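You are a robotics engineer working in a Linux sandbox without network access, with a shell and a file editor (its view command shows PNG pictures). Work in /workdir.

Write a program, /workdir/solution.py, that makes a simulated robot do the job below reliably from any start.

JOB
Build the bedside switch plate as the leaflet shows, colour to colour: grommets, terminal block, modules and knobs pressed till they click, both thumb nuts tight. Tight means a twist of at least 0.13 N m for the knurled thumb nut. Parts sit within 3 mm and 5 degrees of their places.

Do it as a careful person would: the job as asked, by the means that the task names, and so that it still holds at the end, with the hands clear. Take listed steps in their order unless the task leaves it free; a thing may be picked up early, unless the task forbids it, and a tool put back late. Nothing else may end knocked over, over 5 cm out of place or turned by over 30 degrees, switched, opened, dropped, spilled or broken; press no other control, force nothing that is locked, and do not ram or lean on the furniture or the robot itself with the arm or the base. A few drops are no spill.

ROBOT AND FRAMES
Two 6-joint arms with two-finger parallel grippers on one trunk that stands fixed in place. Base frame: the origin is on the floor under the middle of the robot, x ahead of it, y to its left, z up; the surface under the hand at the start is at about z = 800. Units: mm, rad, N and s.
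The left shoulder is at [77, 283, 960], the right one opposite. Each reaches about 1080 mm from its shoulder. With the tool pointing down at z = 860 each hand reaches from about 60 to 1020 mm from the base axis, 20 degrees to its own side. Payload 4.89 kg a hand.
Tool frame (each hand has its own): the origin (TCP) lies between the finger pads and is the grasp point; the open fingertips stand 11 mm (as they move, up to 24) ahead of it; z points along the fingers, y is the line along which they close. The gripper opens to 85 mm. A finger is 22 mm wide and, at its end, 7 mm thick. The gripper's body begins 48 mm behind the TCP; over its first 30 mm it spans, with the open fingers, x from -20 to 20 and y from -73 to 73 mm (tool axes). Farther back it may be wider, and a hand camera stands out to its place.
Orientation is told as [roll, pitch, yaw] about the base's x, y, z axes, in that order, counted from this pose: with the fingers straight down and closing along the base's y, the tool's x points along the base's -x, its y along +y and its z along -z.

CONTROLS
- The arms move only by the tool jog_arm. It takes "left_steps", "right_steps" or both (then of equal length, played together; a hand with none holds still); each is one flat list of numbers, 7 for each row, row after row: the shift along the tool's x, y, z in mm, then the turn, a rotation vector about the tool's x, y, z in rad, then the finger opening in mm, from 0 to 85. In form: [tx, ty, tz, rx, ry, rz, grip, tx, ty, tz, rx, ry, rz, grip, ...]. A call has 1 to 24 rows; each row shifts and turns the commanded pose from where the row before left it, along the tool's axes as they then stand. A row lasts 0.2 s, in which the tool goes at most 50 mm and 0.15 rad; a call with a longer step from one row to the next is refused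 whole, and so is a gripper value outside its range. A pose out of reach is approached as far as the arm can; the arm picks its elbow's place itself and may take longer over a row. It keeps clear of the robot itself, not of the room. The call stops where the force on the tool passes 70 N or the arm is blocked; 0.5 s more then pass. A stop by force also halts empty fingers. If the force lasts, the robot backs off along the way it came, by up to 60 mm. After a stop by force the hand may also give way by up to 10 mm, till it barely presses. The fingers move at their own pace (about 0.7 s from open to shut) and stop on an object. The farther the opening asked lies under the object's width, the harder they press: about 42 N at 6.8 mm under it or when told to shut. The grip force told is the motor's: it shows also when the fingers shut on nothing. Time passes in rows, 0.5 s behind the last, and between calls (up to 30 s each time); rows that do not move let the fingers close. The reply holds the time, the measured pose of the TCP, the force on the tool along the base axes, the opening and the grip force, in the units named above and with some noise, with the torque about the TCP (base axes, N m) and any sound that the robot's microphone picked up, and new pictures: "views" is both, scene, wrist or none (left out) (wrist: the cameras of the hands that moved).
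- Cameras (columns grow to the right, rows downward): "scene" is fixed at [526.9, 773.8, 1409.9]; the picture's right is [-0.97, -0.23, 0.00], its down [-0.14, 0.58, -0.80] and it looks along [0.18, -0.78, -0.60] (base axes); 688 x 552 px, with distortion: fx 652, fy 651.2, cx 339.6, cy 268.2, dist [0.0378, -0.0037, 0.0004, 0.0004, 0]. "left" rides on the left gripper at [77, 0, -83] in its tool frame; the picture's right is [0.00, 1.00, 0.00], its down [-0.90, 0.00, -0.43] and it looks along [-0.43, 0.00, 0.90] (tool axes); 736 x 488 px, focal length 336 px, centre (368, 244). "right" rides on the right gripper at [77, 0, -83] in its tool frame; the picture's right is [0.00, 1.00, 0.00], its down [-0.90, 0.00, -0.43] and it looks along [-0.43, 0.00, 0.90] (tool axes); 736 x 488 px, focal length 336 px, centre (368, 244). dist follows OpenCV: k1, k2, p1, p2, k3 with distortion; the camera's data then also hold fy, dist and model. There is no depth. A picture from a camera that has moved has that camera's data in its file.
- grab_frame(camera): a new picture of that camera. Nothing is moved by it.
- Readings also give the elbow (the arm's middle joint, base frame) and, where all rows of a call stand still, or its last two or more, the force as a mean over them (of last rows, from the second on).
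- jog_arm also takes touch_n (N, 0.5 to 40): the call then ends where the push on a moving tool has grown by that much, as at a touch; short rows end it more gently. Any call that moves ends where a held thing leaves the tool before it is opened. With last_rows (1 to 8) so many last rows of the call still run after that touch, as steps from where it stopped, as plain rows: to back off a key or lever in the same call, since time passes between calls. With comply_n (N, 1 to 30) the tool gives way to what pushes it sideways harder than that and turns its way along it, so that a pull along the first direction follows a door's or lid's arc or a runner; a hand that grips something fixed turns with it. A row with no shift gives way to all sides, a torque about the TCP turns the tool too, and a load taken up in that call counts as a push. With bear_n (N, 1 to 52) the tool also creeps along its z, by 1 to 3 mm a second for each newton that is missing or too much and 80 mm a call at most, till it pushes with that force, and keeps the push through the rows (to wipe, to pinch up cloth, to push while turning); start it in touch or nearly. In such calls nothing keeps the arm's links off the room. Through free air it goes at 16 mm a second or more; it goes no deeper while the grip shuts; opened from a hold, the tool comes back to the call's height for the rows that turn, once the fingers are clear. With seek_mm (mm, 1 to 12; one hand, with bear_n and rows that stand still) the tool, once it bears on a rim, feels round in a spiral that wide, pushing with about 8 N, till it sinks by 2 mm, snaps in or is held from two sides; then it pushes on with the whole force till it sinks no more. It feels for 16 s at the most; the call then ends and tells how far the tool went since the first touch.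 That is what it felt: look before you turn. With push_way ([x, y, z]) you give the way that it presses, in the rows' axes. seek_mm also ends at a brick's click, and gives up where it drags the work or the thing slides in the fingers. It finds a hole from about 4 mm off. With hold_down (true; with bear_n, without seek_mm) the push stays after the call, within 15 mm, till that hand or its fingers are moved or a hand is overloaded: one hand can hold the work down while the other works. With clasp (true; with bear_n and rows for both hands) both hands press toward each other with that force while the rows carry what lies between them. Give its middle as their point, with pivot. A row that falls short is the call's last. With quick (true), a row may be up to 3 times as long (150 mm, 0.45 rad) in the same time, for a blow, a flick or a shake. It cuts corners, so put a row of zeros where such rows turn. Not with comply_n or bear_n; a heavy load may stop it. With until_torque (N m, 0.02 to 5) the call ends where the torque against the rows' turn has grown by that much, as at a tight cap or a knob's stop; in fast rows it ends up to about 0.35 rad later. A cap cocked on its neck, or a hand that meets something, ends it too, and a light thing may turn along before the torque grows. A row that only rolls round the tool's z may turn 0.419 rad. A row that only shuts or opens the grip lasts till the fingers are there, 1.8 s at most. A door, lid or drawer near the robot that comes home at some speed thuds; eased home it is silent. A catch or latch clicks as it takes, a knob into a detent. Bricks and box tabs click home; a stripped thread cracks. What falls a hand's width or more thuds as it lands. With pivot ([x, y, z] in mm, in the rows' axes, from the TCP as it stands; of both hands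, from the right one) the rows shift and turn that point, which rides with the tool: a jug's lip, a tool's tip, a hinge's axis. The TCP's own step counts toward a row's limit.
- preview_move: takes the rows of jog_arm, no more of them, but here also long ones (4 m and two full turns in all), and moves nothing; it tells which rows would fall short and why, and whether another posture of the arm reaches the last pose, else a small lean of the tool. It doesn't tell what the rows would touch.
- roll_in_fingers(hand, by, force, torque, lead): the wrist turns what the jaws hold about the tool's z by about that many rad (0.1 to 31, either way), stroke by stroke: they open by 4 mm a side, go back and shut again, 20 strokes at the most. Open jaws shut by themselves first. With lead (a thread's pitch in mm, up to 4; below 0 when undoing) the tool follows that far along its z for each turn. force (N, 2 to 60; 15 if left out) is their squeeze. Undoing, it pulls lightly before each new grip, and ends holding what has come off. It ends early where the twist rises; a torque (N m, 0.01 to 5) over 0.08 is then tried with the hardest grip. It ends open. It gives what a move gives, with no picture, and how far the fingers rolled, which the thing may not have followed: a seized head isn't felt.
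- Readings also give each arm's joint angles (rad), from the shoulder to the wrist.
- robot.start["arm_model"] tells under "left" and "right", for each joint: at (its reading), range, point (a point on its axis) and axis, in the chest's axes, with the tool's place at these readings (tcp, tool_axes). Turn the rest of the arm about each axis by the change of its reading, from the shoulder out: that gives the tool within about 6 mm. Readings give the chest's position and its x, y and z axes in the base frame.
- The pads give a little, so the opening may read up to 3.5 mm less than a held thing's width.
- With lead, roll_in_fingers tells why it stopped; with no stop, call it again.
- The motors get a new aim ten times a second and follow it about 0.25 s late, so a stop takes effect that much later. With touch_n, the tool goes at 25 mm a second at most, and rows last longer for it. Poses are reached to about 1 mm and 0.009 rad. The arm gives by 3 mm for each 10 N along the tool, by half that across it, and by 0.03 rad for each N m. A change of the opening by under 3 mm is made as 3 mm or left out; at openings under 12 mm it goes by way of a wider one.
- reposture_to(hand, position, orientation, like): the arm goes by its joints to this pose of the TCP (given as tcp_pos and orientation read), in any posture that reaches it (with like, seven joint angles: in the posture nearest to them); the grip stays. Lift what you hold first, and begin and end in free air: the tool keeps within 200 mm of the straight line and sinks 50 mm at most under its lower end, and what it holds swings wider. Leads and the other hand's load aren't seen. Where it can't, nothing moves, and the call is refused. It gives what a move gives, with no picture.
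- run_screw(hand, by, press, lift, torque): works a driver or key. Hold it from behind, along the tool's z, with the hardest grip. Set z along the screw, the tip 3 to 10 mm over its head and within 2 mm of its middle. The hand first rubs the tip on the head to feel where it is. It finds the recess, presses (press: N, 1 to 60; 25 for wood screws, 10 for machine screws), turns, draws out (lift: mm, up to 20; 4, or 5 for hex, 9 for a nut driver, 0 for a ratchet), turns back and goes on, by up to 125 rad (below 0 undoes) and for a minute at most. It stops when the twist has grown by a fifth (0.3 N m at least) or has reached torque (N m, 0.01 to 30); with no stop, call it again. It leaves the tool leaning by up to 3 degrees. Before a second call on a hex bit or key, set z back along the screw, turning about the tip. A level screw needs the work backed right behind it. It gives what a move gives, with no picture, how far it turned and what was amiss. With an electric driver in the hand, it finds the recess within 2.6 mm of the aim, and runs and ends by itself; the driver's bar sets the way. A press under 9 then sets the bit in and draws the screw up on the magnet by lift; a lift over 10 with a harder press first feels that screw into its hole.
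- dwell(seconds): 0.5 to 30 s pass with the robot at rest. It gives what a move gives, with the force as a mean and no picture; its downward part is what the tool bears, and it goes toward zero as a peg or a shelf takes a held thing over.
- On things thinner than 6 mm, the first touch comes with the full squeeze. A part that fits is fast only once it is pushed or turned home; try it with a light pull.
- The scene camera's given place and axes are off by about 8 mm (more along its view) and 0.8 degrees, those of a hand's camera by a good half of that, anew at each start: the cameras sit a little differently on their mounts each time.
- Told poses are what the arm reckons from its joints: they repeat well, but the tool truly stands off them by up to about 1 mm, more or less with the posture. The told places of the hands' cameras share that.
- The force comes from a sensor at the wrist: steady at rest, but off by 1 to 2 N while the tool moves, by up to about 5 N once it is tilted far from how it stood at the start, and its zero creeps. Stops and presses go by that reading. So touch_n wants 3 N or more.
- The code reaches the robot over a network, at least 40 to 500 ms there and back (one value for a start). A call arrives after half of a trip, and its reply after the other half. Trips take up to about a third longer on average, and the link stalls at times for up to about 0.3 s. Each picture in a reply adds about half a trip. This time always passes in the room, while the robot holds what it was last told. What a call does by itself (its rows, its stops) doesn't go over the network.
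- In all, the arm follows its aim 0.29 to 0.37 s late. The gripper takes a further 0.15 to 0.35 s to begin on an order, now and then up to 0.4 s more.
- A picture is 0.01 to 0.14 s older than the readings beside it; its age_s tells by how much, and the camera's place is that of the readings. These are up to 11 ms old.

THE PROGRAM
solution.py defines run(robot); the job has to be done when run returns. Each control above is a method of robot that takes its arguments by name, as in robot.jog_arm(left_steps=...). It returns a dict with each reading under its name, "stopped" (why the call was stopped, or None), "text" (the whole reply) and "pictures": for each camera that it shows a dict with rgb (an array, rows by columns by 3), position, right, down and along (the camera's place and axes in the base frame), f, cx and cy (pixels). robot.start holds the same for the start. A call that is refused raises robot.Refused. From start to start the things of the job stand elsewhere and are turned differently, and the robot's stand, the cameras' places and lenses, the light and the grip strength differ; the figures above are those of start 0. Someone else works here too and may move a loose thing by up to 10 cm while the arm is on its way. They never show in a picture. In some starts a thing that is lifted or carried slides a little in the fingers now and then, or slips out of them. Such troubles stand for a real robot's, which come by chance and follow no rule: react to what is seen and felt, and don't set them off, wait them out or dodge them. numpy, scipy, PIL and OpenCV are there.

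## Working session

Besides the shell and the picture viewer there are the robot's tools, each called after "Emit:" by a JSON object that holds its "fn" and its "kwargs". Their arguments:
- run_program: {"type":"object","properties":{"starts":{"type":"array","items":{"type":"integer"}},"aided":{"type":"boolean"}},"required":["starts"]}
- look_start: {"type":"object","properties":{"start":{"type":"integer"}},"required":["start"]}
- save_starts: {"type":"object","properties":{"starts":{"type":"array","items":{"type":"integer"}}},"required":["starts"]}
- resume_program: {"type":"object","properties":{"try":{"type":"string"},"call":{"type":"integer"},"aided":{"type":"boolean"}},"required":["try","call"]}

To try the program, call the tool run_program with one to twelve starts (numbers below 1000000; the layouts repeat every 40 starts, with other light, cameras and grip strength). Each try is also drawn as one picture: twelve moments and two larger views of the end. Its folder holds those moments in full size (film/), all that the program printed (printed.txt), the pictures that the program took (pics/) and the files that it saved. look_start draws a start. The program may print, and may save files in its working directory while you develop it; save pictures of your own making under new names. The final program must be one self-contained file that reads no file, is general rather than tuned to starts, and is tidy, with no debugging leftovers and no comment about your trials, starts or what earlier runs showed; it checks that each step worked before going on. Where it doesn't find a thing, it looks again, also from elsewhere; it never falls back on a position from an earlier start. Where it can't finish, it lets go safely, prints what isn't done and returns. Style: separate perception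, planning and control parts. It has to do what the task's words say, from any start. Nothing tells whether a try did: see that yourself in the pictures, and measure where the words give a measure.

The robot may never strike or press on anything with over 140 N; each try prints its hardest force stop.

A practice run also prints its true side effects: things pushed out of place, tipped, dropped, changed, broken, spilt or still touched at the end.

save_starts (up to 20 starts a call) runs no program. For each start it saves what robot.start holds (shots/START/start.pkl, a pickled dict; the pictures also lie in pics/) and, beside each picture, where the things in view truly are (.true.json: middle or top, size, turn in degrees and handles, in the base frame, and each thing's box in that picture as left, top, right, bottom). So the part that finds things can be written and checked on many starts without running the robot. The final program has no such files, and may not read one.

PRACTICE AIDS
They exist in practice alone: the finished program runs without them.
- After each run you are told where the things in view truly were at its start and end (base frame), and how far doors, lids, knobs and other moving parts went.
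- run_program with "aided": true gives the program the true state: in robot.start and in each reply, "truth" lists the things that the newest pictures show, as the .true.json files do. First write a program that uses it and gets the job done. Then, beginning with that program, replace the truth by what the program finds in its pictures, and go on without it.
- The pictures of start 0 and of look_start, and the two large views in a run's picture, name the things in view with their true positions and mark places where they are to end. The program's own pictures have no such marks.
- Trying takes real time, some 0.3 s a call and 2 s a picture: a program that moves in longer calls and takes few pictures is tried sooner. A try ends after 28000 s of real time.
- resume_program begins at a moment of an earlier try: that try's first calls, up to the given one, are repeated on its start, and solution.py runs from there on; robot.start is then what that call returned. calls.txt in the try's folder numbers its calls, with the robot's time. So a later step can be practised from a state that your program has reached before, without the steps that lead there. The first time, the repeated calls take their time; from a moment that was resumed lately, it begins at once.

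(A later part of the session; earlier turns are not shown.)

```bash
cd /workdir; cat src/40_planning.py
```

```text
# ======================================================================================
# Planning
# ======================================================================================

def kept_out(y, steps):
    return joined(span((x, 900), y, (TABLE, TABLE + height)) for x, height in steps)


# Room left, in the board's frame, to the leaflet and the press beyond it and the tools at its ends.
FAR_SIDE = (kept_out((-230, 900), ((168, 22), (176, 45), (186, 75), (200, 110), (220, 170), (250, 300)))
            + kept_out((-395, -250), ((159, 30), (187, 75), (200, 330))) + kept_out((-900, -230), [(215, 330)]))
BOARD_ENDS = (kept_out((382, 900), ((-10, 212), (60, 236))) + kept_out((450, 900), [(-900, 100)])
              + kept_out((-900, -520), [(-900, 180)]))
OVER_PARTS, OVER_BOX = BOARD + 52, 72       # carried things stay above these heights of the box's frame
HOVER = 36                                  # the hand's last look at a part is from this far over its grip
HEADINGS = [turn(UP * math.pi * i / 4) @ EX for i in range(8)]
MOST_LEAN = math.radians(61)


def leanings(angles):
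    """Tool directions: straight down, and leaning to all sides by these angles."""
    return [-UP] + [turn(heading * angle) @ -UP for angle in angles for heading in HEADINGS]


def tool_axes(direction, yaw):
    return turn_onto(-UP, direction) @ turn(UP * yaw) @ TOOL_DOWN


LOOKING_AXES = np.array([tool_axes(direction, yaw) for direction in leanings((0.25, 0.5))
                         for yaw in np.arange(12) * math.pi / 6])


@functools.lru_cache(maxsize=None)
def hand_points(opening):
    """Points that cover the hand, in the tool frame, and the room that each of them needs."""
    solids = gripper_solids(opening)
    points, room = [CAMERA.p - 8 * CAMERA.z], [36]
    meshes = [(4, 0), (6, 0), (8, 0), (15, 2)] * 2 + [(30, 5)]
    for middle, half, (spacing, margin) in zip(solids.middles, solids.halves, meshes):
        grid = vec(*itertools.product(*(np.linspace(-1, 1, math.ceil(2 * size / spacing) + 1) for size in half)))
        skin = grid[np.abs(grid).max(1) == 1]
        points += list(middle + skin * half)
        room += [margin] * len(skin)
    return np.array(points), np.array(room, float)


def leading_edge(axes):
    """From the middle of the shut fingertips to where they first meet level ground."""
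    half, thick = FINGER[0][:2]
    corners = vec(*itertools.product((half, -half), (thick, -thick), [0])) @ axes.T
    return corners[corners[:, 2] < corners[:, 2].min() + 1.2].mean(0)


def arched(values):
    """The lowest concave sequence that is nowhere under the values."""
    values = np.array(values, float)
    for _ in range(len(values) ** 2):
        values[1:-1] = np.maximum(values[1:-1], (values[:-2] + values[2:]) / 2)
    return values


class Kinematics:
    """An arm's reach and the room that it takes, with the elbow up."""

    def __init__(self, model, chest):
        points = np.array(model["point"]) + chest
        across, along = vec(*model["axis"][1]), vec(*model["tool_axes"][2])
        self.hub = points[0]
        self.upper = norm(np.cross(points[3] - points[1], across))
        self.fore = norm(np.cross(points[4] - points[3], across))
        self.offset = (points[5] - self.hub) @ across
        self.link = abs((points[6] - points[5]) @ vec(*model["axis"][5]))
        self.hand = (model["tcp"] + chest - points[5]) @ along
        self.roll_limit = model["range"][6][1] - 0.12
        self.side = np.sign(self.hub[1])
        self.park = Pose(TOOL_DOWN, (380, 480 * self.side, 1130))

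    def wrist(self, p, z):
        """The wrist's centre, the normal of the arm's plane, and the axis of the wrist's middle joint."""
        centre = p - self.hand * z
        x, y = (centre - self.hub)[:2]
        pan = math.atan2(y, x) - math.asin(min(1, max(-1, self.offset / math.hypot(x, y))))
        across = vec(-math.sin(pan), math.cos(pan), 0)
        return centre, across, unit(np.cross(z, across))

    def roll(self, tool):
        axis = self.wrist(tool.p, tool.z)[2]
        return math.atan2(-np.cross(axis, tool.R[:, 0]) @ tool.z, -axis @ tool.R[:, 0])

    def slack(self, tool):
        """How much farther the arm could stretch."""
        centre, across, axis = self.wrist(tool.p, tool.z)
        return self.upper + self.fore - norm(centre - self.link * axis - self.offset * across - self.hub)

    def reaches(self, tool, grace=0):
        before_trunk = (tool.p - self.hand * tool.z)[0] > 330 - grace
        return before_trunk and self.slack(tool) > 4 - grace and abs(self.roll(tool)) < self.roll_limit + 0.02 * grace

    def covering(self, tool, opening):
        """Points that cover the hand, the wrist and the forearm, and the room that each needs."""
        centre, across, axis = self.wrist(tool.p, tool.z)
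        knuckle = centre - self.link * axis
        chord = knuckle - self.offset * across - self.hub
        along = min(self.upper, (self.upper ** 2 - self.fore ** 2 + chord @ chord) / (2 * norm(chord)))
        elbow = along * unit(chord) + math.sqrt(self.upper ** 2 - along ** 2) * unit(np.cross(chord, across))
        links = [(tool.p - 150 * tool.z, centre - 20 * tool.z), (centre, knuckle),
                 (knuckle, self.hub + chord), (self.hub + chord, self.hub + elbow)]
        arm = np.vstack([np.linspace(a, b, 5) for a, b in links])
        points, room = hand_points(round(opening))
        return np.vstack([tool.place(points), arm]), np.hstack([room, np.repeat([52, 60, 85, 85], 5)])

    def path(self, a, b):
        """Poses on the straight way from a to b; the wrist rolls the way that its range allows."""
        first, last = self.roll(a), self.roll(b)
        lean = unit(np.cross(a.z, b.z)) * angle_between(a.z, b.z)
        count = max(1, math.ceil(max(norm(b.p - a.p) / 22, (norm(lean) + abs(last - first)) / 0.11)))
        poses = []
        for share in np.linspace(0, 1, count + 1):
            p, z = a.p + (b.p - a.p) * share, turn(lean * share) @ a.z
            poses.append(Pose(turn(z * (first + (last - first) * share)) @ axes_from(z, -self.wrist(p, z)[2]), p))
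        return poses


def closings(kind, up):
    """The directions, in the part's frame, along which the fingers can close on it, with its width."""
    if not kind.round:
        axes = [EX, EY, UP]
    elif abs(up[2]) > 0.97:
        axes = [turn(UP * math.pi * i / 8) @ EX for i in range(8)]
    else:
        axes = [unit(np.cross(UP, up)), UP]
    half = kind.waist.halves[0]
    widths = [kind.shape.high[2] if axis is UP else 2 * (half[0] if kind.round else half @ axis) for axis in axes]
    if kind.web and up[2] > 0.99:
        axes, widths = axes + [EY], widths + [WEB]
    return [(axis * side, width) for axis, width in zip(axes, widths) for side in SIDES
            if width < 70 and abs(axis @ up) < 0.8]


def grip_axes(kind, up, faces, most_lean):
    """Tool axes in the part's frame that lean little enough both now and with one of the faces up."""
    for (closing, width), pitch in itertools.product(closings(kind, up), np.radians(np.arange(-82.5, 83, 7.5))):
        approach = turn(closing * pitch) @ unit(closing * (closing @ up) - up)
        for face in faces(closing):
            if angle_between(approach, -up) < MOST_LEAN and angle_between(approach, -face) < most_lean and abs(face @ closing) < 0.1:
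                yield closing, width, face, np.column_stack([np.cross(closing, approach), closing, approach])


def best_hold(kind, axes, width, floors):
    """The grip with these tool axes that lays the most pad on the part, and a measure of that.

    Each floor is a direction of the part and the height along it that the fingers stay above.
    """
    across, closing, approach = axes.T
    waist = kind.web if width == WEB else kind.waist
    if closing[2]:
        middle, half = kind.shape.middle, vec(3, 3, 0)
    else:
        middle, half = waist.middles[0], np.minimum(waist.halves[0], 12) * (UP if kind.round else 1 - abs(closing))
    aside, deep = (grid.reshape(-1, 1) for grid in np.meshgrid(np.arange(-12, 13, 0.5), np.arange(-6, 14, 0.5)))

    def covered(points):
        return ramp(np.abs(points @ across - aside), 12, 9) * ramp(deep - points @ approach, -1.5, 2)

    contact = vec(*itertools.product(*(np.linspace(-size, size, 7 if size else 1) for size in 0.86 * half)))
    merit = covered(contact).mean(1) + 0.003 * (deep - np.abs(aside))[:, 0]
    if width == WEB:
        rims = vec(*((side * (waist.halves[0, 0] + x), 0, half[2]) for x in range(-1, 20, 2) for side in SIDES))
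        merit[covered(rims).max(1) > 0] = 0
    tips = middle + aside * across + deep * approach
    for up, floor in floors:
        merit[tips @ up - 11 * abs(across @ up) - (width / 2 + 14) * abs(closing @ up) < floor] = 0
    return Pose(axes, tips[merit.argmax()] - approach * tip_length(width)), merit.max() * (0.6 if closing[2] else 1)


class Carry:
    """A planned carry: the arm, the tool's pose in the part's frame, and the part's goal."""

    def __init__(self, arm, sighting, grip, face, width, opening):
        self.arm, self.sighting, self.kind, self.grip = arm, sighting, sighting.kind, grip
        self.face = face                        # the part's direction that is to end up
        self.width, self.opening = width, opening
        self.goal, self.final = None, False

    @property
    def away(self):
        """The way from which the hand comes to the part."""
        closing = self.sighting.pose.R @ self.grip.R[:, 1]
        return unit(UP - closing * closing[2])

    def laid(self, heading):
        """The part's axes when that face of it is up and the fingers close along the heading."""
        return axes_from(UP, heading) @ axes_from(self.face, self.grip.R[:, 1]).T


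class Planner:
    """Finds poses and ways that the arms reach and that keep clear of what is in the scene."""

    def __init__(self, scene, kinematics):
        self.scene, self.kinematics = scene, kinematics
        self.failed = []                        # tool poses in which a grip went wrong
        self.taken = Solids()                   # clearings in which something unseen was felt

    def obstacles(self, arm, without=None):
        """All that an arm has to keep clear of, the other arm in its park too."""
        side = -self.kinematics[arm].side
        parked = span((-200, 520), (370 * side, 600 * side), (1085, 1500))
        loose = joined(sighting.solids() for sighting in self.scene.loose if sighting is not without)
        return self.scene.fixed() + loose + (FAR_SIDE + BOARD_ENDS).at(self.scene.board) + parked

    def free(self, arm, tools, openings, obstacles, margin):
        """Whether the arm reaches all these poses and keeps the margin there at all these openings."""
        kinematics = self.kinematics[arm]
        if not all(kinematics.reaches(tool, max(0, -margin)) for tool in tools):
            return False
        for tool, opening in itertools.product(tools, openings):
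            points, room = kinematics.covering(tool, opening)
            close = np.linalg.norm(points - tool.p, axis=1) + room < 110
            for chosen, solids in ((close, obstacles.near(tool.p, 115 + margin)), (~close, obstacles)):
                if (solids.distance(points[chosen]) - room[chosen]).min() < margin:
                    return False
        return True

    def route(self, arm, start, goal, openings, load):
        """Poses from over the start to over the goal; load holds a held part's corners in the tool frame."""
        kinematics, scene = self.kinematics[arm], self.scene
        below = (slab(3000, 3000, (TABLE, OVER_PARTS)) + slab(110, 210, (TABLE, OVER_BOX))).at(scene.box)
        below += BOARD_ENDS.at(scene.board) + joined(sighting.bounds() for sighting in scene.loose).grown(6)
        far_side = FAR_SIDE.at(scene.board)

        def cover(tool):
            points, rooms = zip(*(kinematics.covering(tool, opening) for opening in openings))
            return np.vstack([*points, tool.place(load)]), np.hstack([*rooms, np.zeros(len(load))])

        def lift(tool):
            points, room = cover(tool)
            return max(0, (below.top(points) + room - points[:, 2]).max())

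        def pull(tool):
            for back in range(0, 200, 4):
                points, room = cover(tool.shifted(-EX * back))
                if kinematics.slack(tool.shifted(-EX * back)) > 3 and (far_side.distance(points) - room).min() > 0:
                    break
            return back

        tools = kinematics.path(start, goal)
        for need, way in ((lift, UP), (pull, -EX), (lift, UP)):
            tools = [tool.shifted(way * amount) for tool, amount in zip(tools, arched([need(tool) for tool in tools]))]
        return tools

    def viewpoints(self, arm, now, target, distance, count, slant=0.6, apart=0.75, axis=None):
        """Tool poses that show the target from different sides, along the axis if one is given."""
        kinematics, obstacles, fixed = self.kinematics[arm], self.obstacles(arm), self.scene.fixed()
        tools = [Pose(R, target - R @ CAMERA.place(UP * distance)) for R in LOOKING_AXES]
        sights = -LOOKING_AXES @ CAMERA.z
        rolls = vec(*map(kinematics.roll, tools))
        costs = 0.3 * np.arccos(-LOOKING_AXES[:, 2, 2]) + 3 * np.maximum(np.arccos(sights[:, 2]) - slant, 0)
        if axis is not None:
            costs -= 2 * np.abs(sights @ axis)
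        around = target + 6 * vec(EX, -EX, EY, -EY, UP)
        chosen = []
        for _ in range(count):
            for index in np.argsort(costs + 0.07 * np.abs(rolls - kinematics.roll(now))):
                tool = tools[index]
                if fixed.hide(around, tool.place(CAMERA.p)).sum() < 2 and self.free(arm, [tool], [85], obstacles, 12):
                    break
            else:
                break
            now = tool
            chosen.append(tool)
            unlike = np.arccos(np.clip(sights @ sights[index], -1, 1)) + 0.15 * np.abs(rolls - rolls[index])
            costs = costs + 2 * np.maximum(apart - unlike, 0)
        return chosen

    def approach(self, point, opening, arm, without=None):
        """The arm and the most upright tool pose that bring the fingertips down to a point."""
        obstacles = {name: self.obstacles(name, without) for name in self.kinematics}
        for direction in leanings((0.07, 0.14, 0.25, 0.4, 0.55)):
            for name, yaw in itertools.product(sorted(obstacles, key=lambda name: name != arm), (1, -1, 0, 2)):
                R = tool_axes(direction, yaw * math.pi / 2)
                tool = Pose(R, point - direction * tip_length(opening) - (0 if opening else 0.8 * leading_edge(R)))
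                if self.free(name, [tool, tool.shifted(UP * 15)], [opening], obstacles[name], 0.3):
                    return name, tool
        return None, None

    def slide(self, sighting, arm):
        """For a part that cannot be taken: an arm, a tool pose on its top, and a shift that frees it."""
        outline, middle = sighting.pose.place(sighting.kind.shape.points), sighting.middle
        top = outline[outline[:, 2] > outline[:, 2].max() - 1.5].mean(0)
        name, tool = self.approach(top + UP * 3, 0, arm, sighting)
        if not name:
            return None
        obstacles, ground = self.obstacles(name, sighting), self.scene.fixed()
        beside = obstacles.over(outline[:, 2].min() + 3).near(middle, 200)
        least = min(beside.distance(outline).min(), 3) - 1
        shifts = []
        for heading in (turn(UP * math.pi * i / 8) @ EX for i in range(16)):
            for shift in np.outer(np.arange(10, 90, 10), heading):
                room = beside.distance(outline + shift).min()
                drop = np.ptp(ground.top(middle + vec(0 * shift, shift, shift + 12 * heading)))
                if room < least or drop > 2 or not self.free(name, [tool.shifted(shift)], [0], obstacles, 0.3):
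                    break
                upright = Pose(TOOL_DOWN, middle + shift + UP * 50)
                slack = max(kinematics.slack(upright) for kinematics in self.kinematics.values())
                shifts.append((min(room, 30) + 2 * min(slack, 20) - 0.05 * norm(shift), shift))
        return (name, tool, max(shifts, key=lambda pair: pair[0])[1]) if shifts else None

    def failures_like(self, tool):
        return sum(norm(tool.p - other.p) < 25 and (np.abs((tool.R * other.R).sum(0)) > 0.93).all() for other in self.failed)

    def takings(self, sighting, faces, most_lean, sinkings, arm, suits=bool):
        """The ways to take a part that leave one of its faces free to be turned up, the best first.

        faces gives those directions of the part for a closing direction; sinkings are heights over
        its lowest point that the fingers may then keep to; arm is the one preferred.
        """
        kind, pose, up = sighting.kind, sighting.pose, sighting.pose.R[2]
        options = {}
        for closing, width, face, axes in grip_axes(kind, up, faces, most_lean):
            lean, last_lean = angle_between(axes[:, 2], -up), angle_between(axes[:, 2], -face)
            for sunk, higher in itertools.product(sinkings, (0, 3, 7, 14)):
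                floors = [(up, (kind.corners @ up).min() + min(2, kind.sunk) + higher), (face, (kind.corners @ face).min() + sunk)]
                middle_grip, hold = best_hold(kind, axes, width, floors)
                for along, name in itertools.product((0, 28, -28, 50, -50)[:3 if width == WEB else 5 if kind.long else 1], self.kinematics):
                    grip, kinematics = middle_grip.shifted(EY * along), self.kinematics[name]
                    tool = pose @ grip
                    if hold > 0.18 and kinematics.reaches(tool):
                        cost = (lean ** 2 + 1.5 * last_lean ** 2 + 0.5 * (lean + last_lean) + 0.008 * abs(along)
                                - 2 * min(hold, 0.65) - 0.1 * hold + 2 * (hold < 0.3) + 0.3 * (sunk < 0) + 0.8 * (width == WEB)
                                + 0.15 * (name != arm) + 0.02 * abs(kinematics.roll(tool))
                                + 0.002 * max(0, 60 - kinematics.slack(tool)) + self.failures_like(tool))
                        options[cost] = Carry(name, sighting, grip, face, width, width + 16)
                        options[cost + 0.6] = Carry(name, sighting, grip, face, width, width + 7)
        obstacles, given = {name: self.obstacles(name, sighting) for name in self.kinematics}, set()
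        for carry in map(options.get, sorted(options)):
            way = (carry.arm, *carry.face, *carry.grip.R.flat)
            if way not in given and suits(carry):
                tools = [(pose @ carry.grip).shifted(carry.away * height) for height in (0, 12, HOVER)]
                margin = 0.1 * (carry.opening - carry.width) - 0.2
                if self.free(carry.arm, tools, [carry.opening, carry.width], obstacles[carry.arm], margin):
                    given.add(way)
                    yield carry

    def seats(self, carry, goal, margin):
        """Whether the part, held as it is, can be brought down to this seat and let go."""
        top = self.scene.box.p[2] + OVER_BOX - goal.p[2]
        tools = [(goal @ carry.grip).shifted(UP * height) for height in (top, top / 2, 0)]
        return self.kinematics[carry.arm].reaches(tools[0], max(0, -margin)) and self.free(
            carry.arm, tools, [carry.width + 5, carry.width], self.obstacles(carry.arm, carry.sighting), margin)

    def insertion(self, sighting, seat, arm, most_lean):
        """A carry straight to the seat."""
        kind, box = sighting.kind, self.scene.box

        def finds_seat(carry):
            now = sighting.pose @ carry.grip
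            goals = [Pose(carry.laid(box.R @ heading), box.place(seat)) for heading in HEADINGS[::2]]
            goals.sort(key=lambda goal: 4 * abs((goal @ carry.grip).R[1, 1]) + now.angle_to(goal @ carry.grip))
            goals = (goal for goal in goals if kind.alike(goal.R, box.R) < 0.1 and self.seats(carry, goal, 0.3))
            carry.goal, carry.final = next(goals, None), True
            return carry.goal

        return next(self.takings(sighting, lambda closing: [UP], most_lean, [kind.sunk], arm, finds_seat), None)

    def needed_lean(self, kind, seat):
        """The least lean of the tool with which an arm reaches over the seat."""
        over = self.scene.box.place(seat * (1, 1, 0)) + UP * (OVER_BOX + kind.sunk + 6)
        for lean, side in itertools.product(np.radians(np.arange(0, 31, 7.5)), SIDES):
            R = turn(EX * side * lean) @ tool_axes(-UP, math.pi / 2)
            if any(kinematics.slack(Pose(R, over - 23 * R[:, 2])) > 4 for kinematics in self.kinematics.values()):
                break
        return lean

    def clearings(self, sighting):
        """Level places with room round them where the part can be set down, the handiest first."""
        scene, radius = self.scene, sighting.kind.shape.radius
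        places = scene.board.place(list(itertools.product((-215, -85, -45, 0, 45), range(-300, 301, 30), [0])))
        fixed = scene.fixed()
        places[:, 2] = fixed.top(places)
        rims = fixed.top(places[:, None] + (radius + 15) * np.array(HEADINGS))
        loose = joined(other.solids() for other in scene.loose if other is not sighting)
        room = (loose + self.taken + BACK_BOX.solids.at(scene.box)).distance(places + UP * 8) - radius
        costs = (np.linalg.norm(places - sighting.middle, axis=1) + np.linalg.norm(places - scene.box.p, axis=1)
                 + 3 * np.maximum(places[:, 0] - 720, 0) + 4 * np.maximum(60 - room, 0)
                 + 150 * (places[:, 2] < scene.board.p[2] + BOARD - 5))
        good = (room > 22) & (np.abs(rims - places[:, 2:]).max(1) < 2) & (places[:, 2] < scene.board.p[2] + BOARD + 5)
        chosen = []
        for place in places[good][np.argsort(costs[good])]:
            if len(chosen) < 8 and all(norm(place - other) > 70 for other in chosen):
                chosen.append(place)
        return chosen

    def layings(self, carry):
        """Poses, in one clearing after another, in which the held part or a fingertip meets the ground."""
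        kind, now = carry.kind, carry.sighting.pose
        obstacles = self.obstacles(carry.arm, carry.sighting)
        fingers = carry.grip.place(hand_points(round(carry.width))[0])
        lowest = min((kind.corners @ carry.face).min(), (fingers @ carry.face).min() - 1)
        turns = sorted(map(carry.laid, HEADINGS), key=lambda R: now.angle_to(Pose(R)))
        for place in self.clearings(carry.sighting):
            goals = (Pose(R, place - R @ kind.shape.middle * (1, 1, 0) - UP * lowest) for R in turns)
            yield (goal for goal in goals if self.free(
                carry.arm, [(goal @ carry.grip).shifted(UP * height) for height in (2, 50)], [carry.width + 16], obstacles, 2))

    def staging(self, sighting, faces, arm, then):
        """A carry to a clearing with one of these faces up, from where `then` finds a way on."""
        trials = ((carry, goal) for carry in itertools.islice(self.takings(sighting, faces, MOST_LEAN, (2, -2), arm), 10)
                  for goals in self.layings(carry) for goal in itertools.islice(goals, 4))
        for carry, goal in itertools.islice(trials, 20):
            if self.supposing(sighting, self.scene.settled(sighting.kind, goal), then):
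                carry.goal = goal
                return carry
        return None

    def supposing(self, sighting, pose, plan):
        """What the plan would find if the part lay in this pose."""
        actual, sighting.pose = sighting.pose, pose
        found = plan(sighting)
        sighting.pose = actual
        return found

    def plan(self, sighting, seat, arm):
        """The next carry on a part's way to its seat: there, or to stand it up, or to lay it handier."""
        most_lean = self.needed_lean(sighting.kind, seat) + 0.15

        def insert(part):
            return self.insertion(part, seat, arm, most_lean)

        def stand_up(part):
            return self.staging(part, lambda closing: [UP], arm, insert)

        def sides(closing):
            return [] if closing[2] else [np.cross(closing, UP) * side for side in SIDES]

        carry = insert(sighting) or stand_up(sighting) or self.insertion(sighting, seat, arm, 0.55)
        resting = sighting.kind.nearest_face(sighting.pose.R[2])
        if not carry and resting[2] < 0.5:
            carry = self.staging(sighting, sides, arm, stand_up)
        return carry or self.staging(sighting, lambda closing: [resting], arm, bool)
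```

```bash
cd /workdir; cat src/50_control.py
```

```text
# ======================================================================================
# Control
# ======================================================================================

GIVE = 0.55     # mm by which the commanded pose leads the tool for each newton that it bears


class Trouble(Exception):
    """Something did not go as planned."""


class Arm:
    """Moves one arm and its gripper, and keeps their readings and the commanded pose (the aim)."""

    def __init__(self, robot, name):
        self.robot, self.name = robot, name
        self.mount = Mount()
        self.bias, self.clicks, self.held_width = np.zeros(3), 0, None
        self.note(robot.start)
        self.bias = robot.start["pictures"][name]["position"] - self.tool.place(CAMERA.p)
        self.note(robot.start)
        self.aim, self.opening = self.tool, min(85.0, self.width)
        self.idle = self.force[2]               # the upward force as last read in free air

    def note(self, reply):
        axes = Rotation.from_euler("xyz", reply[self.name + "_orientation"]).as_matrix() @ TOOL_DOWN
        self.tool = Pose(axes, reply[self.name + "_tcp_pos"] + self.bias)
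        self.width, self.force = reply[self.name + "_gripper_width"], vec(*reply[self.name + "_wrist_force"])
        self.clicks += "snap" in str(reply.get("heard")) or "click" in str(reply.get("heard"))
        return reply

    def play(self, rows, **options):
        """Plays rows, each a pose in the frame of the one before. Returns why they were stopped, if so."""
        steps = [float(value) for row in rows for value in (*row.p, *turn_vector(row.R), self.opening)]
        stopped = self.note(self.robot.jog_arm(**{self.name + "_steps": steps}, **options))["stopped"]
        end = functools.reduce(Pose.__matmul__, rows, self.aim)
        way = unit(end.p - self.aim.p)
        if stopped:
            end = end.shifted(way * (way @ (self.tool.p - end.p)))
        astray = norm(end.p - self.tool.p) > 2.5 or end.angle_to(self.tool) > 0.02
        self.aim = self.tool if astray else self.tool.toward(end, 1 - 0.3 * norm(way))
        if self.held_width and (self.width < self.opening + 1.5 or "left the tool" in str(stopped)):
            self.held_width = None
            raise Trouble("the part slipped from the fingers")
        if self.held_width and abs(self.width - self.held_width) > 4:
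            self.held_width = self.width
            raise Trouble("the part has twisted in the fingers")
        if stopped and not options:
            raise Trouble("the hand met something")
        return stopped

    def follow(self, poses, step=45, **options):
        """Leads the tool through the poses, step mm a row at most. Returns whether it was stopped."""
        poses = list(poses)
        while poses:
            rows, last = [], self.aim
            while poses and len(rows) < 24:
                if len(poses) > 1 and self.rows_between(last, poses[1], step) == 1:
                    if norm(np.cross(poses[0].p - last.p, unit(poses[1].p - last.p))) < 2:
                        poses.pop(0)
                count = self.rows_between(last, poses[0], step)
                pose = last.toward(poses[0], 1 / count) if count > 1 else poses.pop(0)
                rows.append(last.inverse() @ pose)
                last = pose
            if self.play(rows, **options):
                return True
        return False

    @staticmethod
    def rows_between(a, b, step):
        return max(1, math.ceil(max(norm(b.p - a.p) / step, a.angle_to(b) / 0.14)))

    def feel(self, pose, step=2.5, force=4.5):
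        """Goes slowly toward a pose. Returns whether it touched something first."""
        return self.follow([pose], step, touch_n=force)

    def settle(self, pose):
        """Feels its way to a pose near by till the readings agree with it. Returns whether it touched."""
        for _ in range(3):
            if self.feel(pose, 5, 6):
                return True
            if norm((pose.p - self.tool.p) * (1, 1, 0.5)) < 0.65 and pose.angle_to(self.tool) < 0.01:
                break
        return False

    def rise(self, height, step=20):
        self.follow([self.tool.shifted(UP * height)], step)

    def wriggle(self):
        self.play([Pose(turn(UP * angle)) for angle in (0.06, -0.12, 0.12, -0.12, 0.06)])

    def bear(self, force, shift=np.zeros(3), **options):
        """Presses straight down for a moment, or all through a level shift, and eases off again."""
        count, before = max(7, math.ceil(norm(shift) / 5)), self.force[2]
        self.play([Pose(None, shift @ self.tool.R / count)] * count,
                  bear_n=force, push_way=[float(value) for value in -self.tool.R[2]], **options)
        self.aim = self.tool.shifted(-UP * GIVE * max(0, self.force[2] - before))
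        self.rise(0)

    def set_fingers(self, opening):
        self.opening, self.held_width = float(np.clip(opening, 0, 85)), None
        self.play([Pose()])

    def take(self, width):
        """Shuts the fingers on something of this width. Returns whether they hold it."""
        self.set_fingers(width - 8)
        if -4 < self.width - width < 2.5:
            self.held_width = self.width
        return bool(self.held_width)

    def screw(self, angle, torque):
        """Turns a nut between the fingers down its thread. Returns whether it reached the torque."""
        reply = self.note(self.robot.roll_in_fingers(hand=self.name, by=angle, force=15, torque=torque, lead=1.0))
        self.aim, self.opening = self.tool, self.width
        return "torque" in str(reply["stopped"])

    def look(self):
        picture = self.robot.grab_frame(camera=self.name)["pictures"][self.name]
        return View(picture, self.mount, self.width)
```

```bash
cd /workdir; cat src/60_job.py
```

```text
# ======================================================================================
# The job
# ======================================================================================

PRESS, HARD_PRESS = 32, 45      # N, to make a part click
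NUT_TORQUE = 0.2                # N m
ATTEMPTS = 16                   # carries and other tries for one part


class Job:
    def __init__(self, robot):
        chest = vec(*robot.start["chest position"])
        self.kinematics = {name: Kinematics(robot.start["arm_model"][name], chest) for name in ("left", "right")}
        self.arms = {name: Arm(robot, name) for name in self.kinematics}
        self.arm = self.arms["left"]
        self.refusal = robot.Refused
        self.floors = {}                        # the height of the box's floor as each arm reckons it
        self.scene = self.planner = self.carry = self.clue = None

    # ---- Moving and looking

    def travel(self, goal):
        """Takes the hand, and more gently what it holds, over everything to a pose."""
        arm, step = self.arm, 25 if self.arm.held_width else 45
        if self.planner:
            load = self.carry.grip.local(self.carry.kind.corners) if arm.held_width else np.zeros((0, 3))
            way = self.planner.route(arm.name, arm.aim, goal, (arm.width, arm.opening), load)
        else:
            way = self.kinematics[arm.name].path(Pose(arm.aim.R, (*arm.aim.p[:2], goal.p[2])), goal)
        if norm(way[0].p - arm.aim.p) > 6:
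            arm.follow(way[:1], step)
        if norm(way[-1].p - goal.p) > 6:
            arm.follow(way, step)
            way = []
        arm.follow(way + [goal], step)
        arm.idle = arm.force[2]
        if norm(arm.tool.p - goal.p) > 8:
            raise Trouble("the hand fell short of its goal")

    def park(self):
        self.travel(self.kinematics[self.arm.name].park)

    def use(self, name):
        """Makes this arm the working one; the other waits in its park."""
        if name != self.arm.name:
            self.park()
            self.arm = self.arms[name]
            if self.scene:
                self.scene.box.p[2] = self.floors.get(name, self.scene.box.p[2])

    def arm_for(self, place):
        """The working arm, unless the place is well on the other's side."""
        side = self.kinematics[self.arm.name].side
        return self.arm.name if place[1] * side > -40 else next(name for name in self.arms if name != self.arm.name)

    def look_at(self, target, distance, count, **manner):
        views = []
        for tool in self.planner.viewpoints(self.arm.name, self.arm.tool, target, distance, count, **manner):
            self.arm.opening = 85
            self.travel(tool)
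            views.append(self.arm.look())
        return views

    # ---- Getting to know the work place

    def find_box(self):
        found = []
        for name, y in (("left", 190), ("right", -190), ("left", 330), ("right", -330)):
            self.use(name)
            for x in (640, 800):
                self.travel(Pose(tool_axes(-UP, -np.sign(y) * math.pi / 2), (x, y, 1130)))
                found.append(spot_box(self.arm.look()))
            share, box = max(found, key=lambda pair: pair[0])
            if share > 0.4:
                return box
        raise Trouble("the back box was not found")

    def calibrate_camera(self):
        views = []
        for distance in (215, 250):
            views += self.look_at(self.scene.box.place(UP * 30), distance, 5, slant=0.75, apart=1.4)
            share, box = calibrate(self.arm.mount, views, self.scene.box)
            if share > 0.45:
                self.scene.box, self.scene.board, self.floors[self.arm.name] = box, Pose(box.R, box.p), box.p[2]
                return
        raise Trouble("the back box was not made out from close by")

    def sweep(self, name, rows):
        """Pictures from above of one arm's half of the table, at these distances from the box."""
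        self.use(name)
        side, views = self.kinematics[name].side, []
        columns = np.linspace(self.scene.box.p[1] + 50 * side, self.scene.box.p[1] + 340 * side - 30, 3)
        for y, order in zip(columns, (1, -1, 1)):
            for x in rows[::order]:
                target = vec(self.scene.box.p[0] + x, y, self.scene.box.p[2] + BOARD + 55)
                views += self.look_at(target, 240, 1, slant=0.25)
        return views

    def prepare(self):
        for self.arm in (self.arms["right"], self.arms["left"]):
            self.park()
        self.scene = Scene(self.find_box())
        self.planner = Planner(self.scene, self.kinematics)
        views = []
        for name in self.arms:
            self.use(name)
            self.calibrate_camera()
            views += self.sweep(name, (-90, 60))
        self.scene.board = fit(WORK_BOARD, self.scene.box, belief((2, 2, 0.2), (0.001, 0.001, 0.005)), views, self.scene.solids())
        self.scene.update(views)

    # ---- Finding parts

    def searches(self, kind):
        """Looks ever wider for a missing part, first where it was last known to be. Pauses after each look."""
        scene, clue = self.scene, self.clue
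        if clue is not None:
            self.use(self.arm_for(clue))
            target = vec(*clue[:2], scene.fixed().top(clue[None])[0] + 30)
            for distance in (210, 300):
                views = self.look_at(target, distance, 3, slant=0.5, apart=0.9)
                yield scene.update(views, on_box=kind if scene.over_box(clue, 40) else None)
        for rows in ((-70, 80), (-290, -170), (-130, 20, 130)):
            for name in sorted(self.arms, key=lambda name: name != self.arm.name):
                yield scene.update(self.sweep(name, rows))
            yield scene.update(self.look_at(scene.box.place(UP * 40), 200, 4, slant=0.4), on_box=kind)

    def inspect(self, sighting):
        """Looks at a part from close by. Returns what it then proves to be, or None if it is gone."""
        kind = sighting.kind
        for _ in range(3):
            self.clue = place = sighting.middle
            views = self.look_at(place + UP * 15, 220 if kind.long else 165, 2)
            self.scene.update(views, doubted=sighting)
            sighting = self.scene.nearest(kind, place)
            if sighting and kind.hole and norm(sighting.middle - place) < 25 and abs(sighting.pose.z[2]) < 0.9:
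                views += self.look_at(place + UP * 10, 165, 1, slant=0.95, axis=sighting.pose.z)
                self.scene.update(views, doubted=sighting)
                sighting = self.scene.nearest(kind, place)
            if not sighting or norm(sighting.middle - place) > 140:
                return None
            if norm(sighting.middle - place) < 25:
                return sighting
        return None

    def locate(self, kind, seat, least_score):
        """Finds a part of this kind and looks at it closely. Returns None if it is nowhere to be seen."""
        for _ in itertools.chain([None], self.searches(kind)):
            for _ in range(3):
                sighting = self.scene.nearest(kind, self.scene.box.place(seat) if self.clue is None else self.clue)
                if not sighting:
                    break
                carry = self.planner.plan(sighting, seat, self.arm.name)
                self.use(carry.arm if carry else self.arm_for(sighting.middle))
                sighting = self.inspect(sighting)
                if sighting and sighting.score > least_score:
                    return sighting
                if sighting:
                    self.scene.loose.remove(sighting)
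        return None

    # ---- Handling parts

    def pick_up(self, carry):
        self.use(carry.arm)
        arm, sighting, shape = self.arm, carry.sighting, carry.kind.shape
        arm.opening = carry.opening
        self.travel((sighting.pose @ carry.grip).shifted(carry.away * HOVER))
        pose, share = track(shape, sighting.pose, belief((0.7, 0.7, 0.15), (0.002, 0.002, 0.02)),
                            belief((8, 8, 0.3), (0.004, 0.004, 0.2)), [arm.look()], self.scene.fixed())
        if share < 0.17 or norm(pose.place(shape.middle) - sighting.middle) > 4:
            raise Trouble("the part is no longer where it was")
        sighting.pose = pose
        tool = pose @ carry.grip
        if arm.feel(tool.shifted(carry.away * 1.5), 5, 6):
            raise Trouble("a finger came down on something")
        if arm.settle(tool):
            arm.rise(1)
        if not arm.take(carry.width):
            arm.set_fingers(carry.opening)
            raise Trouble("the fingers missed the part")
        grip = pose.inverse() @ arm.tool
        across = carry.grip.R[:, 1]
        carry.grip = Pose(carry.grip.R, grip.p + across * (across @ (carry.grip.p - grip.p)))
        self.carry = carry
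        self.scene.loose.remove(sighting)
        if arm.feel(tool.shifted(carry.away * 8), 4, 12) or arm.force[2] < arm.idle - 3.5:
            arm.feel(tool)
            self.let_go(carry.opening)
            raise Trouble("the part is stuck")

    def let_go(self, opening):
        """Opens the fingers and lifts them clear, working them loose if the box clings to them."""
        arm = self.arm
        arm.set_fingers(opening)
        tip = arm.tool.place(UP * tip_length(opening))
        over_box = self.scene.over_box(tip, 20)
        height = max(25, self.scene.box.p[2] + (OVER_BOX if over_box else OVER_PARTS) - tip[2])
        if over_box:
            arm.rise(7)
            height -= 7
            for _ in range(6):
                if arm.force[2] < arm.idle - 3:
                    arm.wriggle()
        arm.rise(height)

    def put_down(self, carry):
        arm, tool = self.arm, carry.goal @ carry.grip
        self.travel(tool.shifted(UP * 45))
        if arm.feel(tool.shifted(UP * 9), 5):
            self.planner.taken += drum(30, (-30, 30)).at(Pose(None, carry.goal.place(carry.kind.shape.middle)))
            raise Trouble("the clearing is taken")
        arm.feel(tool.shifted(-UP * 8), 2, 4)
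        pose = self.scene.settled(carry.kind, arm.tool @ carry.grip.inverse())
        self.let_go(carry.width + 16)
        self.scene.loose.append(Sighting(carry.kind, pose, 1, 1, 1))
        self.clue = pose.p

    def set_aside(self):
        """Puts the held part down in a clearing, on whichever face is the easiest."""
        arm, carry = self.arm, self.carry
        carry.sighting = Sighting(carry.kind, arm.tool @ carry.grip.inverse())
        carry.face = carry.kind.nearest_face(carry.sighting.pose.R[2])
        for carry.goal in (goal for goals in self.planner.layings(carry) for goal in itertools.islice(goals, 1)):
            try:
                return self.put_down(carry)
            except Trouble:
                if not arm.held_width:
                    raise
        arm.feel(arm.tool.shifted(-UP * 200), 4)
        return self.let_go(carry.width + 8)

    def slide(self, sighting):
        """Draws a part that the fingers cannot take to a handier place, with a fingertip on its top."""
        plan = self.planner.slide(sighting, self.arm.name)
        if not plan:
            raise Trouble(f"the {sighting.kind.name} is out of reach")
        name, tool, shift = plan
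        self.use(name)
        self.arm.opening = 0
        self.travel(tool.shifted(UP * 15))
        if self.arm.feel(tool.shifted(-UP * 9)):
            self.arm.bear(6)
            self.arm.bear(6, shift)
            sighting.pose = sighting.pose.shifted(0.8 * shift)
        self.let_go(0)

    # ---- Fitting parts

    def line_up(self, carry, place):
        """Sees how the held part lies to its place, and brings it straight over it. Returns that place."""
        arm, shape = self.arm, carry.kind.shape
        view = arm.look()
        part = in_hand(shape, view.tool @ carry.grip.inverse(), view, self.scene.fixed())
        carry.grip = part.inverse() @ view.tool
        goal = self.scene.holder(carry.kind, [view], shape.solids.at(part).grown(1)) @ place
        if not self.planner.seats(carry, goal, -3):
            raise Trouble("the part has shifted too far in the fingers")
        arm.settle(goal.shifted(UP * (part.p[2] - goal.p[2])) @ carry.grip)
        return goal

    def height_over(self, goal):
        return (self.arm.tool @ self.carry.grip.inverse()).p[2] - goal.p[2]

    def enter(self, carry, goal, seek):
        """Lowers the held part into its place, feeling round so far for it. Returns whether it went in."""
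        arm, inside = self.arm, carry.kind.rest + 2.3
        below = goal.shifted(-UP * 4) @ carry.grip
        arm.feel(below)
        for options in [{}, {"seek_mm": seek}] if seek else [{}]:
            height = self.height_over(goal)
            if height > inside:
                arm.bear(10, **options)
                if inside < self.height_over(goal) < height - 2:
                    arm.feel(arm.tool.shifted(-UP * (self.height_over(goal) + 4)))
        return self.height_over(goal) < inside

    def insert(self, carry):
        """Brings the held part to its place, presses it home and lets go. Returns whether it clicked."""
        arm, kind, clicks = self.arm, carry.kind, self.arm.clicks
        place = self.scene.box.inverse() @ carry.goal
        high, low = OVER_BOX - place.p[2], kind.entry + 5
        self.travel(carry.goal.shifted(UP * high) @ carry.grip)
        goal = self.line_up(carry, place)
        if arm.feel(goal.shifted(UP * low) @ carry.grip, 5, 6):
            arm.rise(6)
        for seek in (0, 3, 4, 4):
            goal = self.line_up(carry, place)
            if self.enter(carry, goal, seek) or arm.clicks > clicks:
                break
            arm.rise(max(5, low - self.height_over(goal)), 5)
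        else:
            raise Trouble("the part did not go in")
        for force in (PRESS, HARD_PRESS) if kind.clicks else [8]:
            if arm.clicks == clicks:
                arm.bear(force)
        self.let_go(carry.width + 4)
        return kind.clicks and arm.clicks > clicks

    def see_seated(self, kind, seat):
        """Looks at a part that is in or just over its place. Returns it, in the box's frame, or None."""
        top = self.scene.box.place(seat + UP * (kind.shape.high[2] + kind.rest + 3))
        self.use(self.arm_for(top))
        return self.scene.seated(kind, seat, self.look_at(top, 200 if kind.long else 160, 2))

    def press_from_above(self, kind, pose, seat):
        """Presses on a part with the shut fingertips. Returns whether it clicked, and whether it felt home."""
        top = UP * kind.shape.high[2]
        name, tool = self.planner.approach(self.scene.box.place(pose.place(top)), 0, self.arm.name)
        if not name:
            return False, False
        self.use(name)
        arm = self.arm
        arm.opening, clicks = 0, arm.clicks
        self.travel(tool.shifted(UP * 15))
        touched = arm.feel(tool.shifted(-UP * (pose.p[2] - seat[2] + 6)))
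        if touched:
            arm.bear(HARD_PRESS if kind.clicks else 10)
        height = arm.tool.p[2] - tool.p[2] + pose.p[2] - seat[2]
        self.let_go(0)
        return arm.clicks > clicks, touched and abs(height) < 3

    def tighten(self, seat, height):
        """Runs down a nut that sits so high over its seat. Returns whether it became tight."""
        name, tool = self.planner.approach(self.scene.box.place(seat + UP * NUT.sunk), 29, self.arm.name)
        if not name:
            raise Trouble("the nut is out of reach")
        if name != self.arm.name:
            self.use(name)
            name, tool = self.planner.approach(self.scene.box.place(seat + UP * NUT.sunk), 29, name)
        arm = self.arm
        arm.opening = 30
        self.travel(tool.shifted(UP * 15))
        if arm.feel(tool.shifted(UP * max(height, 0))):
            raise Trouble("a finger came down on the nut")
        tight = False
        for _ in range(4):
            arm.settle(Pose(tool.R, (*tool.p[:2], max(arm.tool.p[2], tool.p[2]))))
            tight = arm.screw(31, NUT_TORQUE)
            if tight:
                break
            arm.follow(self.kinematics[name].path(arm.tool, Pose(tool.R, arm.tool.p)))
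        self.let_go(30)
        return tight

    def secure(self, kind, seat):
        """Checks a part that was let go over its place, and makes it fast. Returns whether it is."""
        fast = not kind.clicks and kind is not NUT
        for _ in range(3):
            sighting = self.see_seated(kind, seat)
            if not sighting:
                return False
            pose, height = sighting.pose, sighting.pose.p[2] - seat[2]
            if fast and height < 2 and pose.z[2] > 0.997:
                return True
            if kind is NUT:
                fast = self.tighten(seat, height)
            else:
                clicked, fast = self.press_from_above(kind, pose, seat)
                if clicked:
                    return True
        self.scene.loose.append(Sighting(kind, self.scene.box @ pose, 1, 1, 1))
        return False

    def recover(self):
        """After a trouble: gets the hand empty and clear, and notes where to look."""
        arm = self.arm
        self.clue = self.clue if self.carry is None else arm.tool.place(UP * 20)
        try:
            if arm.held_width:
                self.set_aside()
            else:
                self.let_go(max(arm.opening, self.carry.width + 4 if self.carry else 0))
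        except (Trouble, self.refusal):
            self.clue = arm.tool.place(UP * 20)

    def fit_part(self, kind, seat):
        """One step of the leaflet. Returns whether it is done."""
        self.clue, over_place, lost = None, False, False
        for _ in range(ATTEMPTS):
            self.carry = None
            try:
                if over_place and self.secure(kind, seat):
                    return True
                over_place = False
                sighting = self.locate(kind, seat, 0 if lost else 0.66)
                if not sighting and lost:
                    break
                if not sighting:
                    over_place = lost = True
                    continue
                carry = self.planner.plan(sighting, seat, self.arm.name)
                if not carry:
                    self.slide(sighting)
                    continue
                self.planner.failed.append(sighting.pose @ carry.grip)
                self.pick_up(carry)
                self.planner.failed.pop()
                if not carry.final:
                    self.put_down(carry)
                elif self.insert(carry):
                    return True
                else:
                    self.clue, over_place = self.scene.box.place(seat), True
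            except (Trouble, self.refusal):
                if self.carry and not self.arm.held_width:
                    over_place = norm((self.arm.tool.p - self.scene.box.place(seat))[:2]) < 30
                self.recover()
        return False

    def run(self):
        try:
            self.prepare()
            for kind, seat in LEAFLET:
                if not self.fit_part(kind, seat):
                    break
                self.scene.fitted.append((kind, seat))
            self.park()
        except (Trouble, self.refusal) as trouble:
            print("Stopped:", trouble)
        left = [kind.name for kind, _ in LEAFLET[len(self.scene.fitted) if self.scene else 0:]]
        print("Not done: " + ", ".join(left) if left else "The switch plate is built.")


def run(robot):
    Job(robot).run()
```

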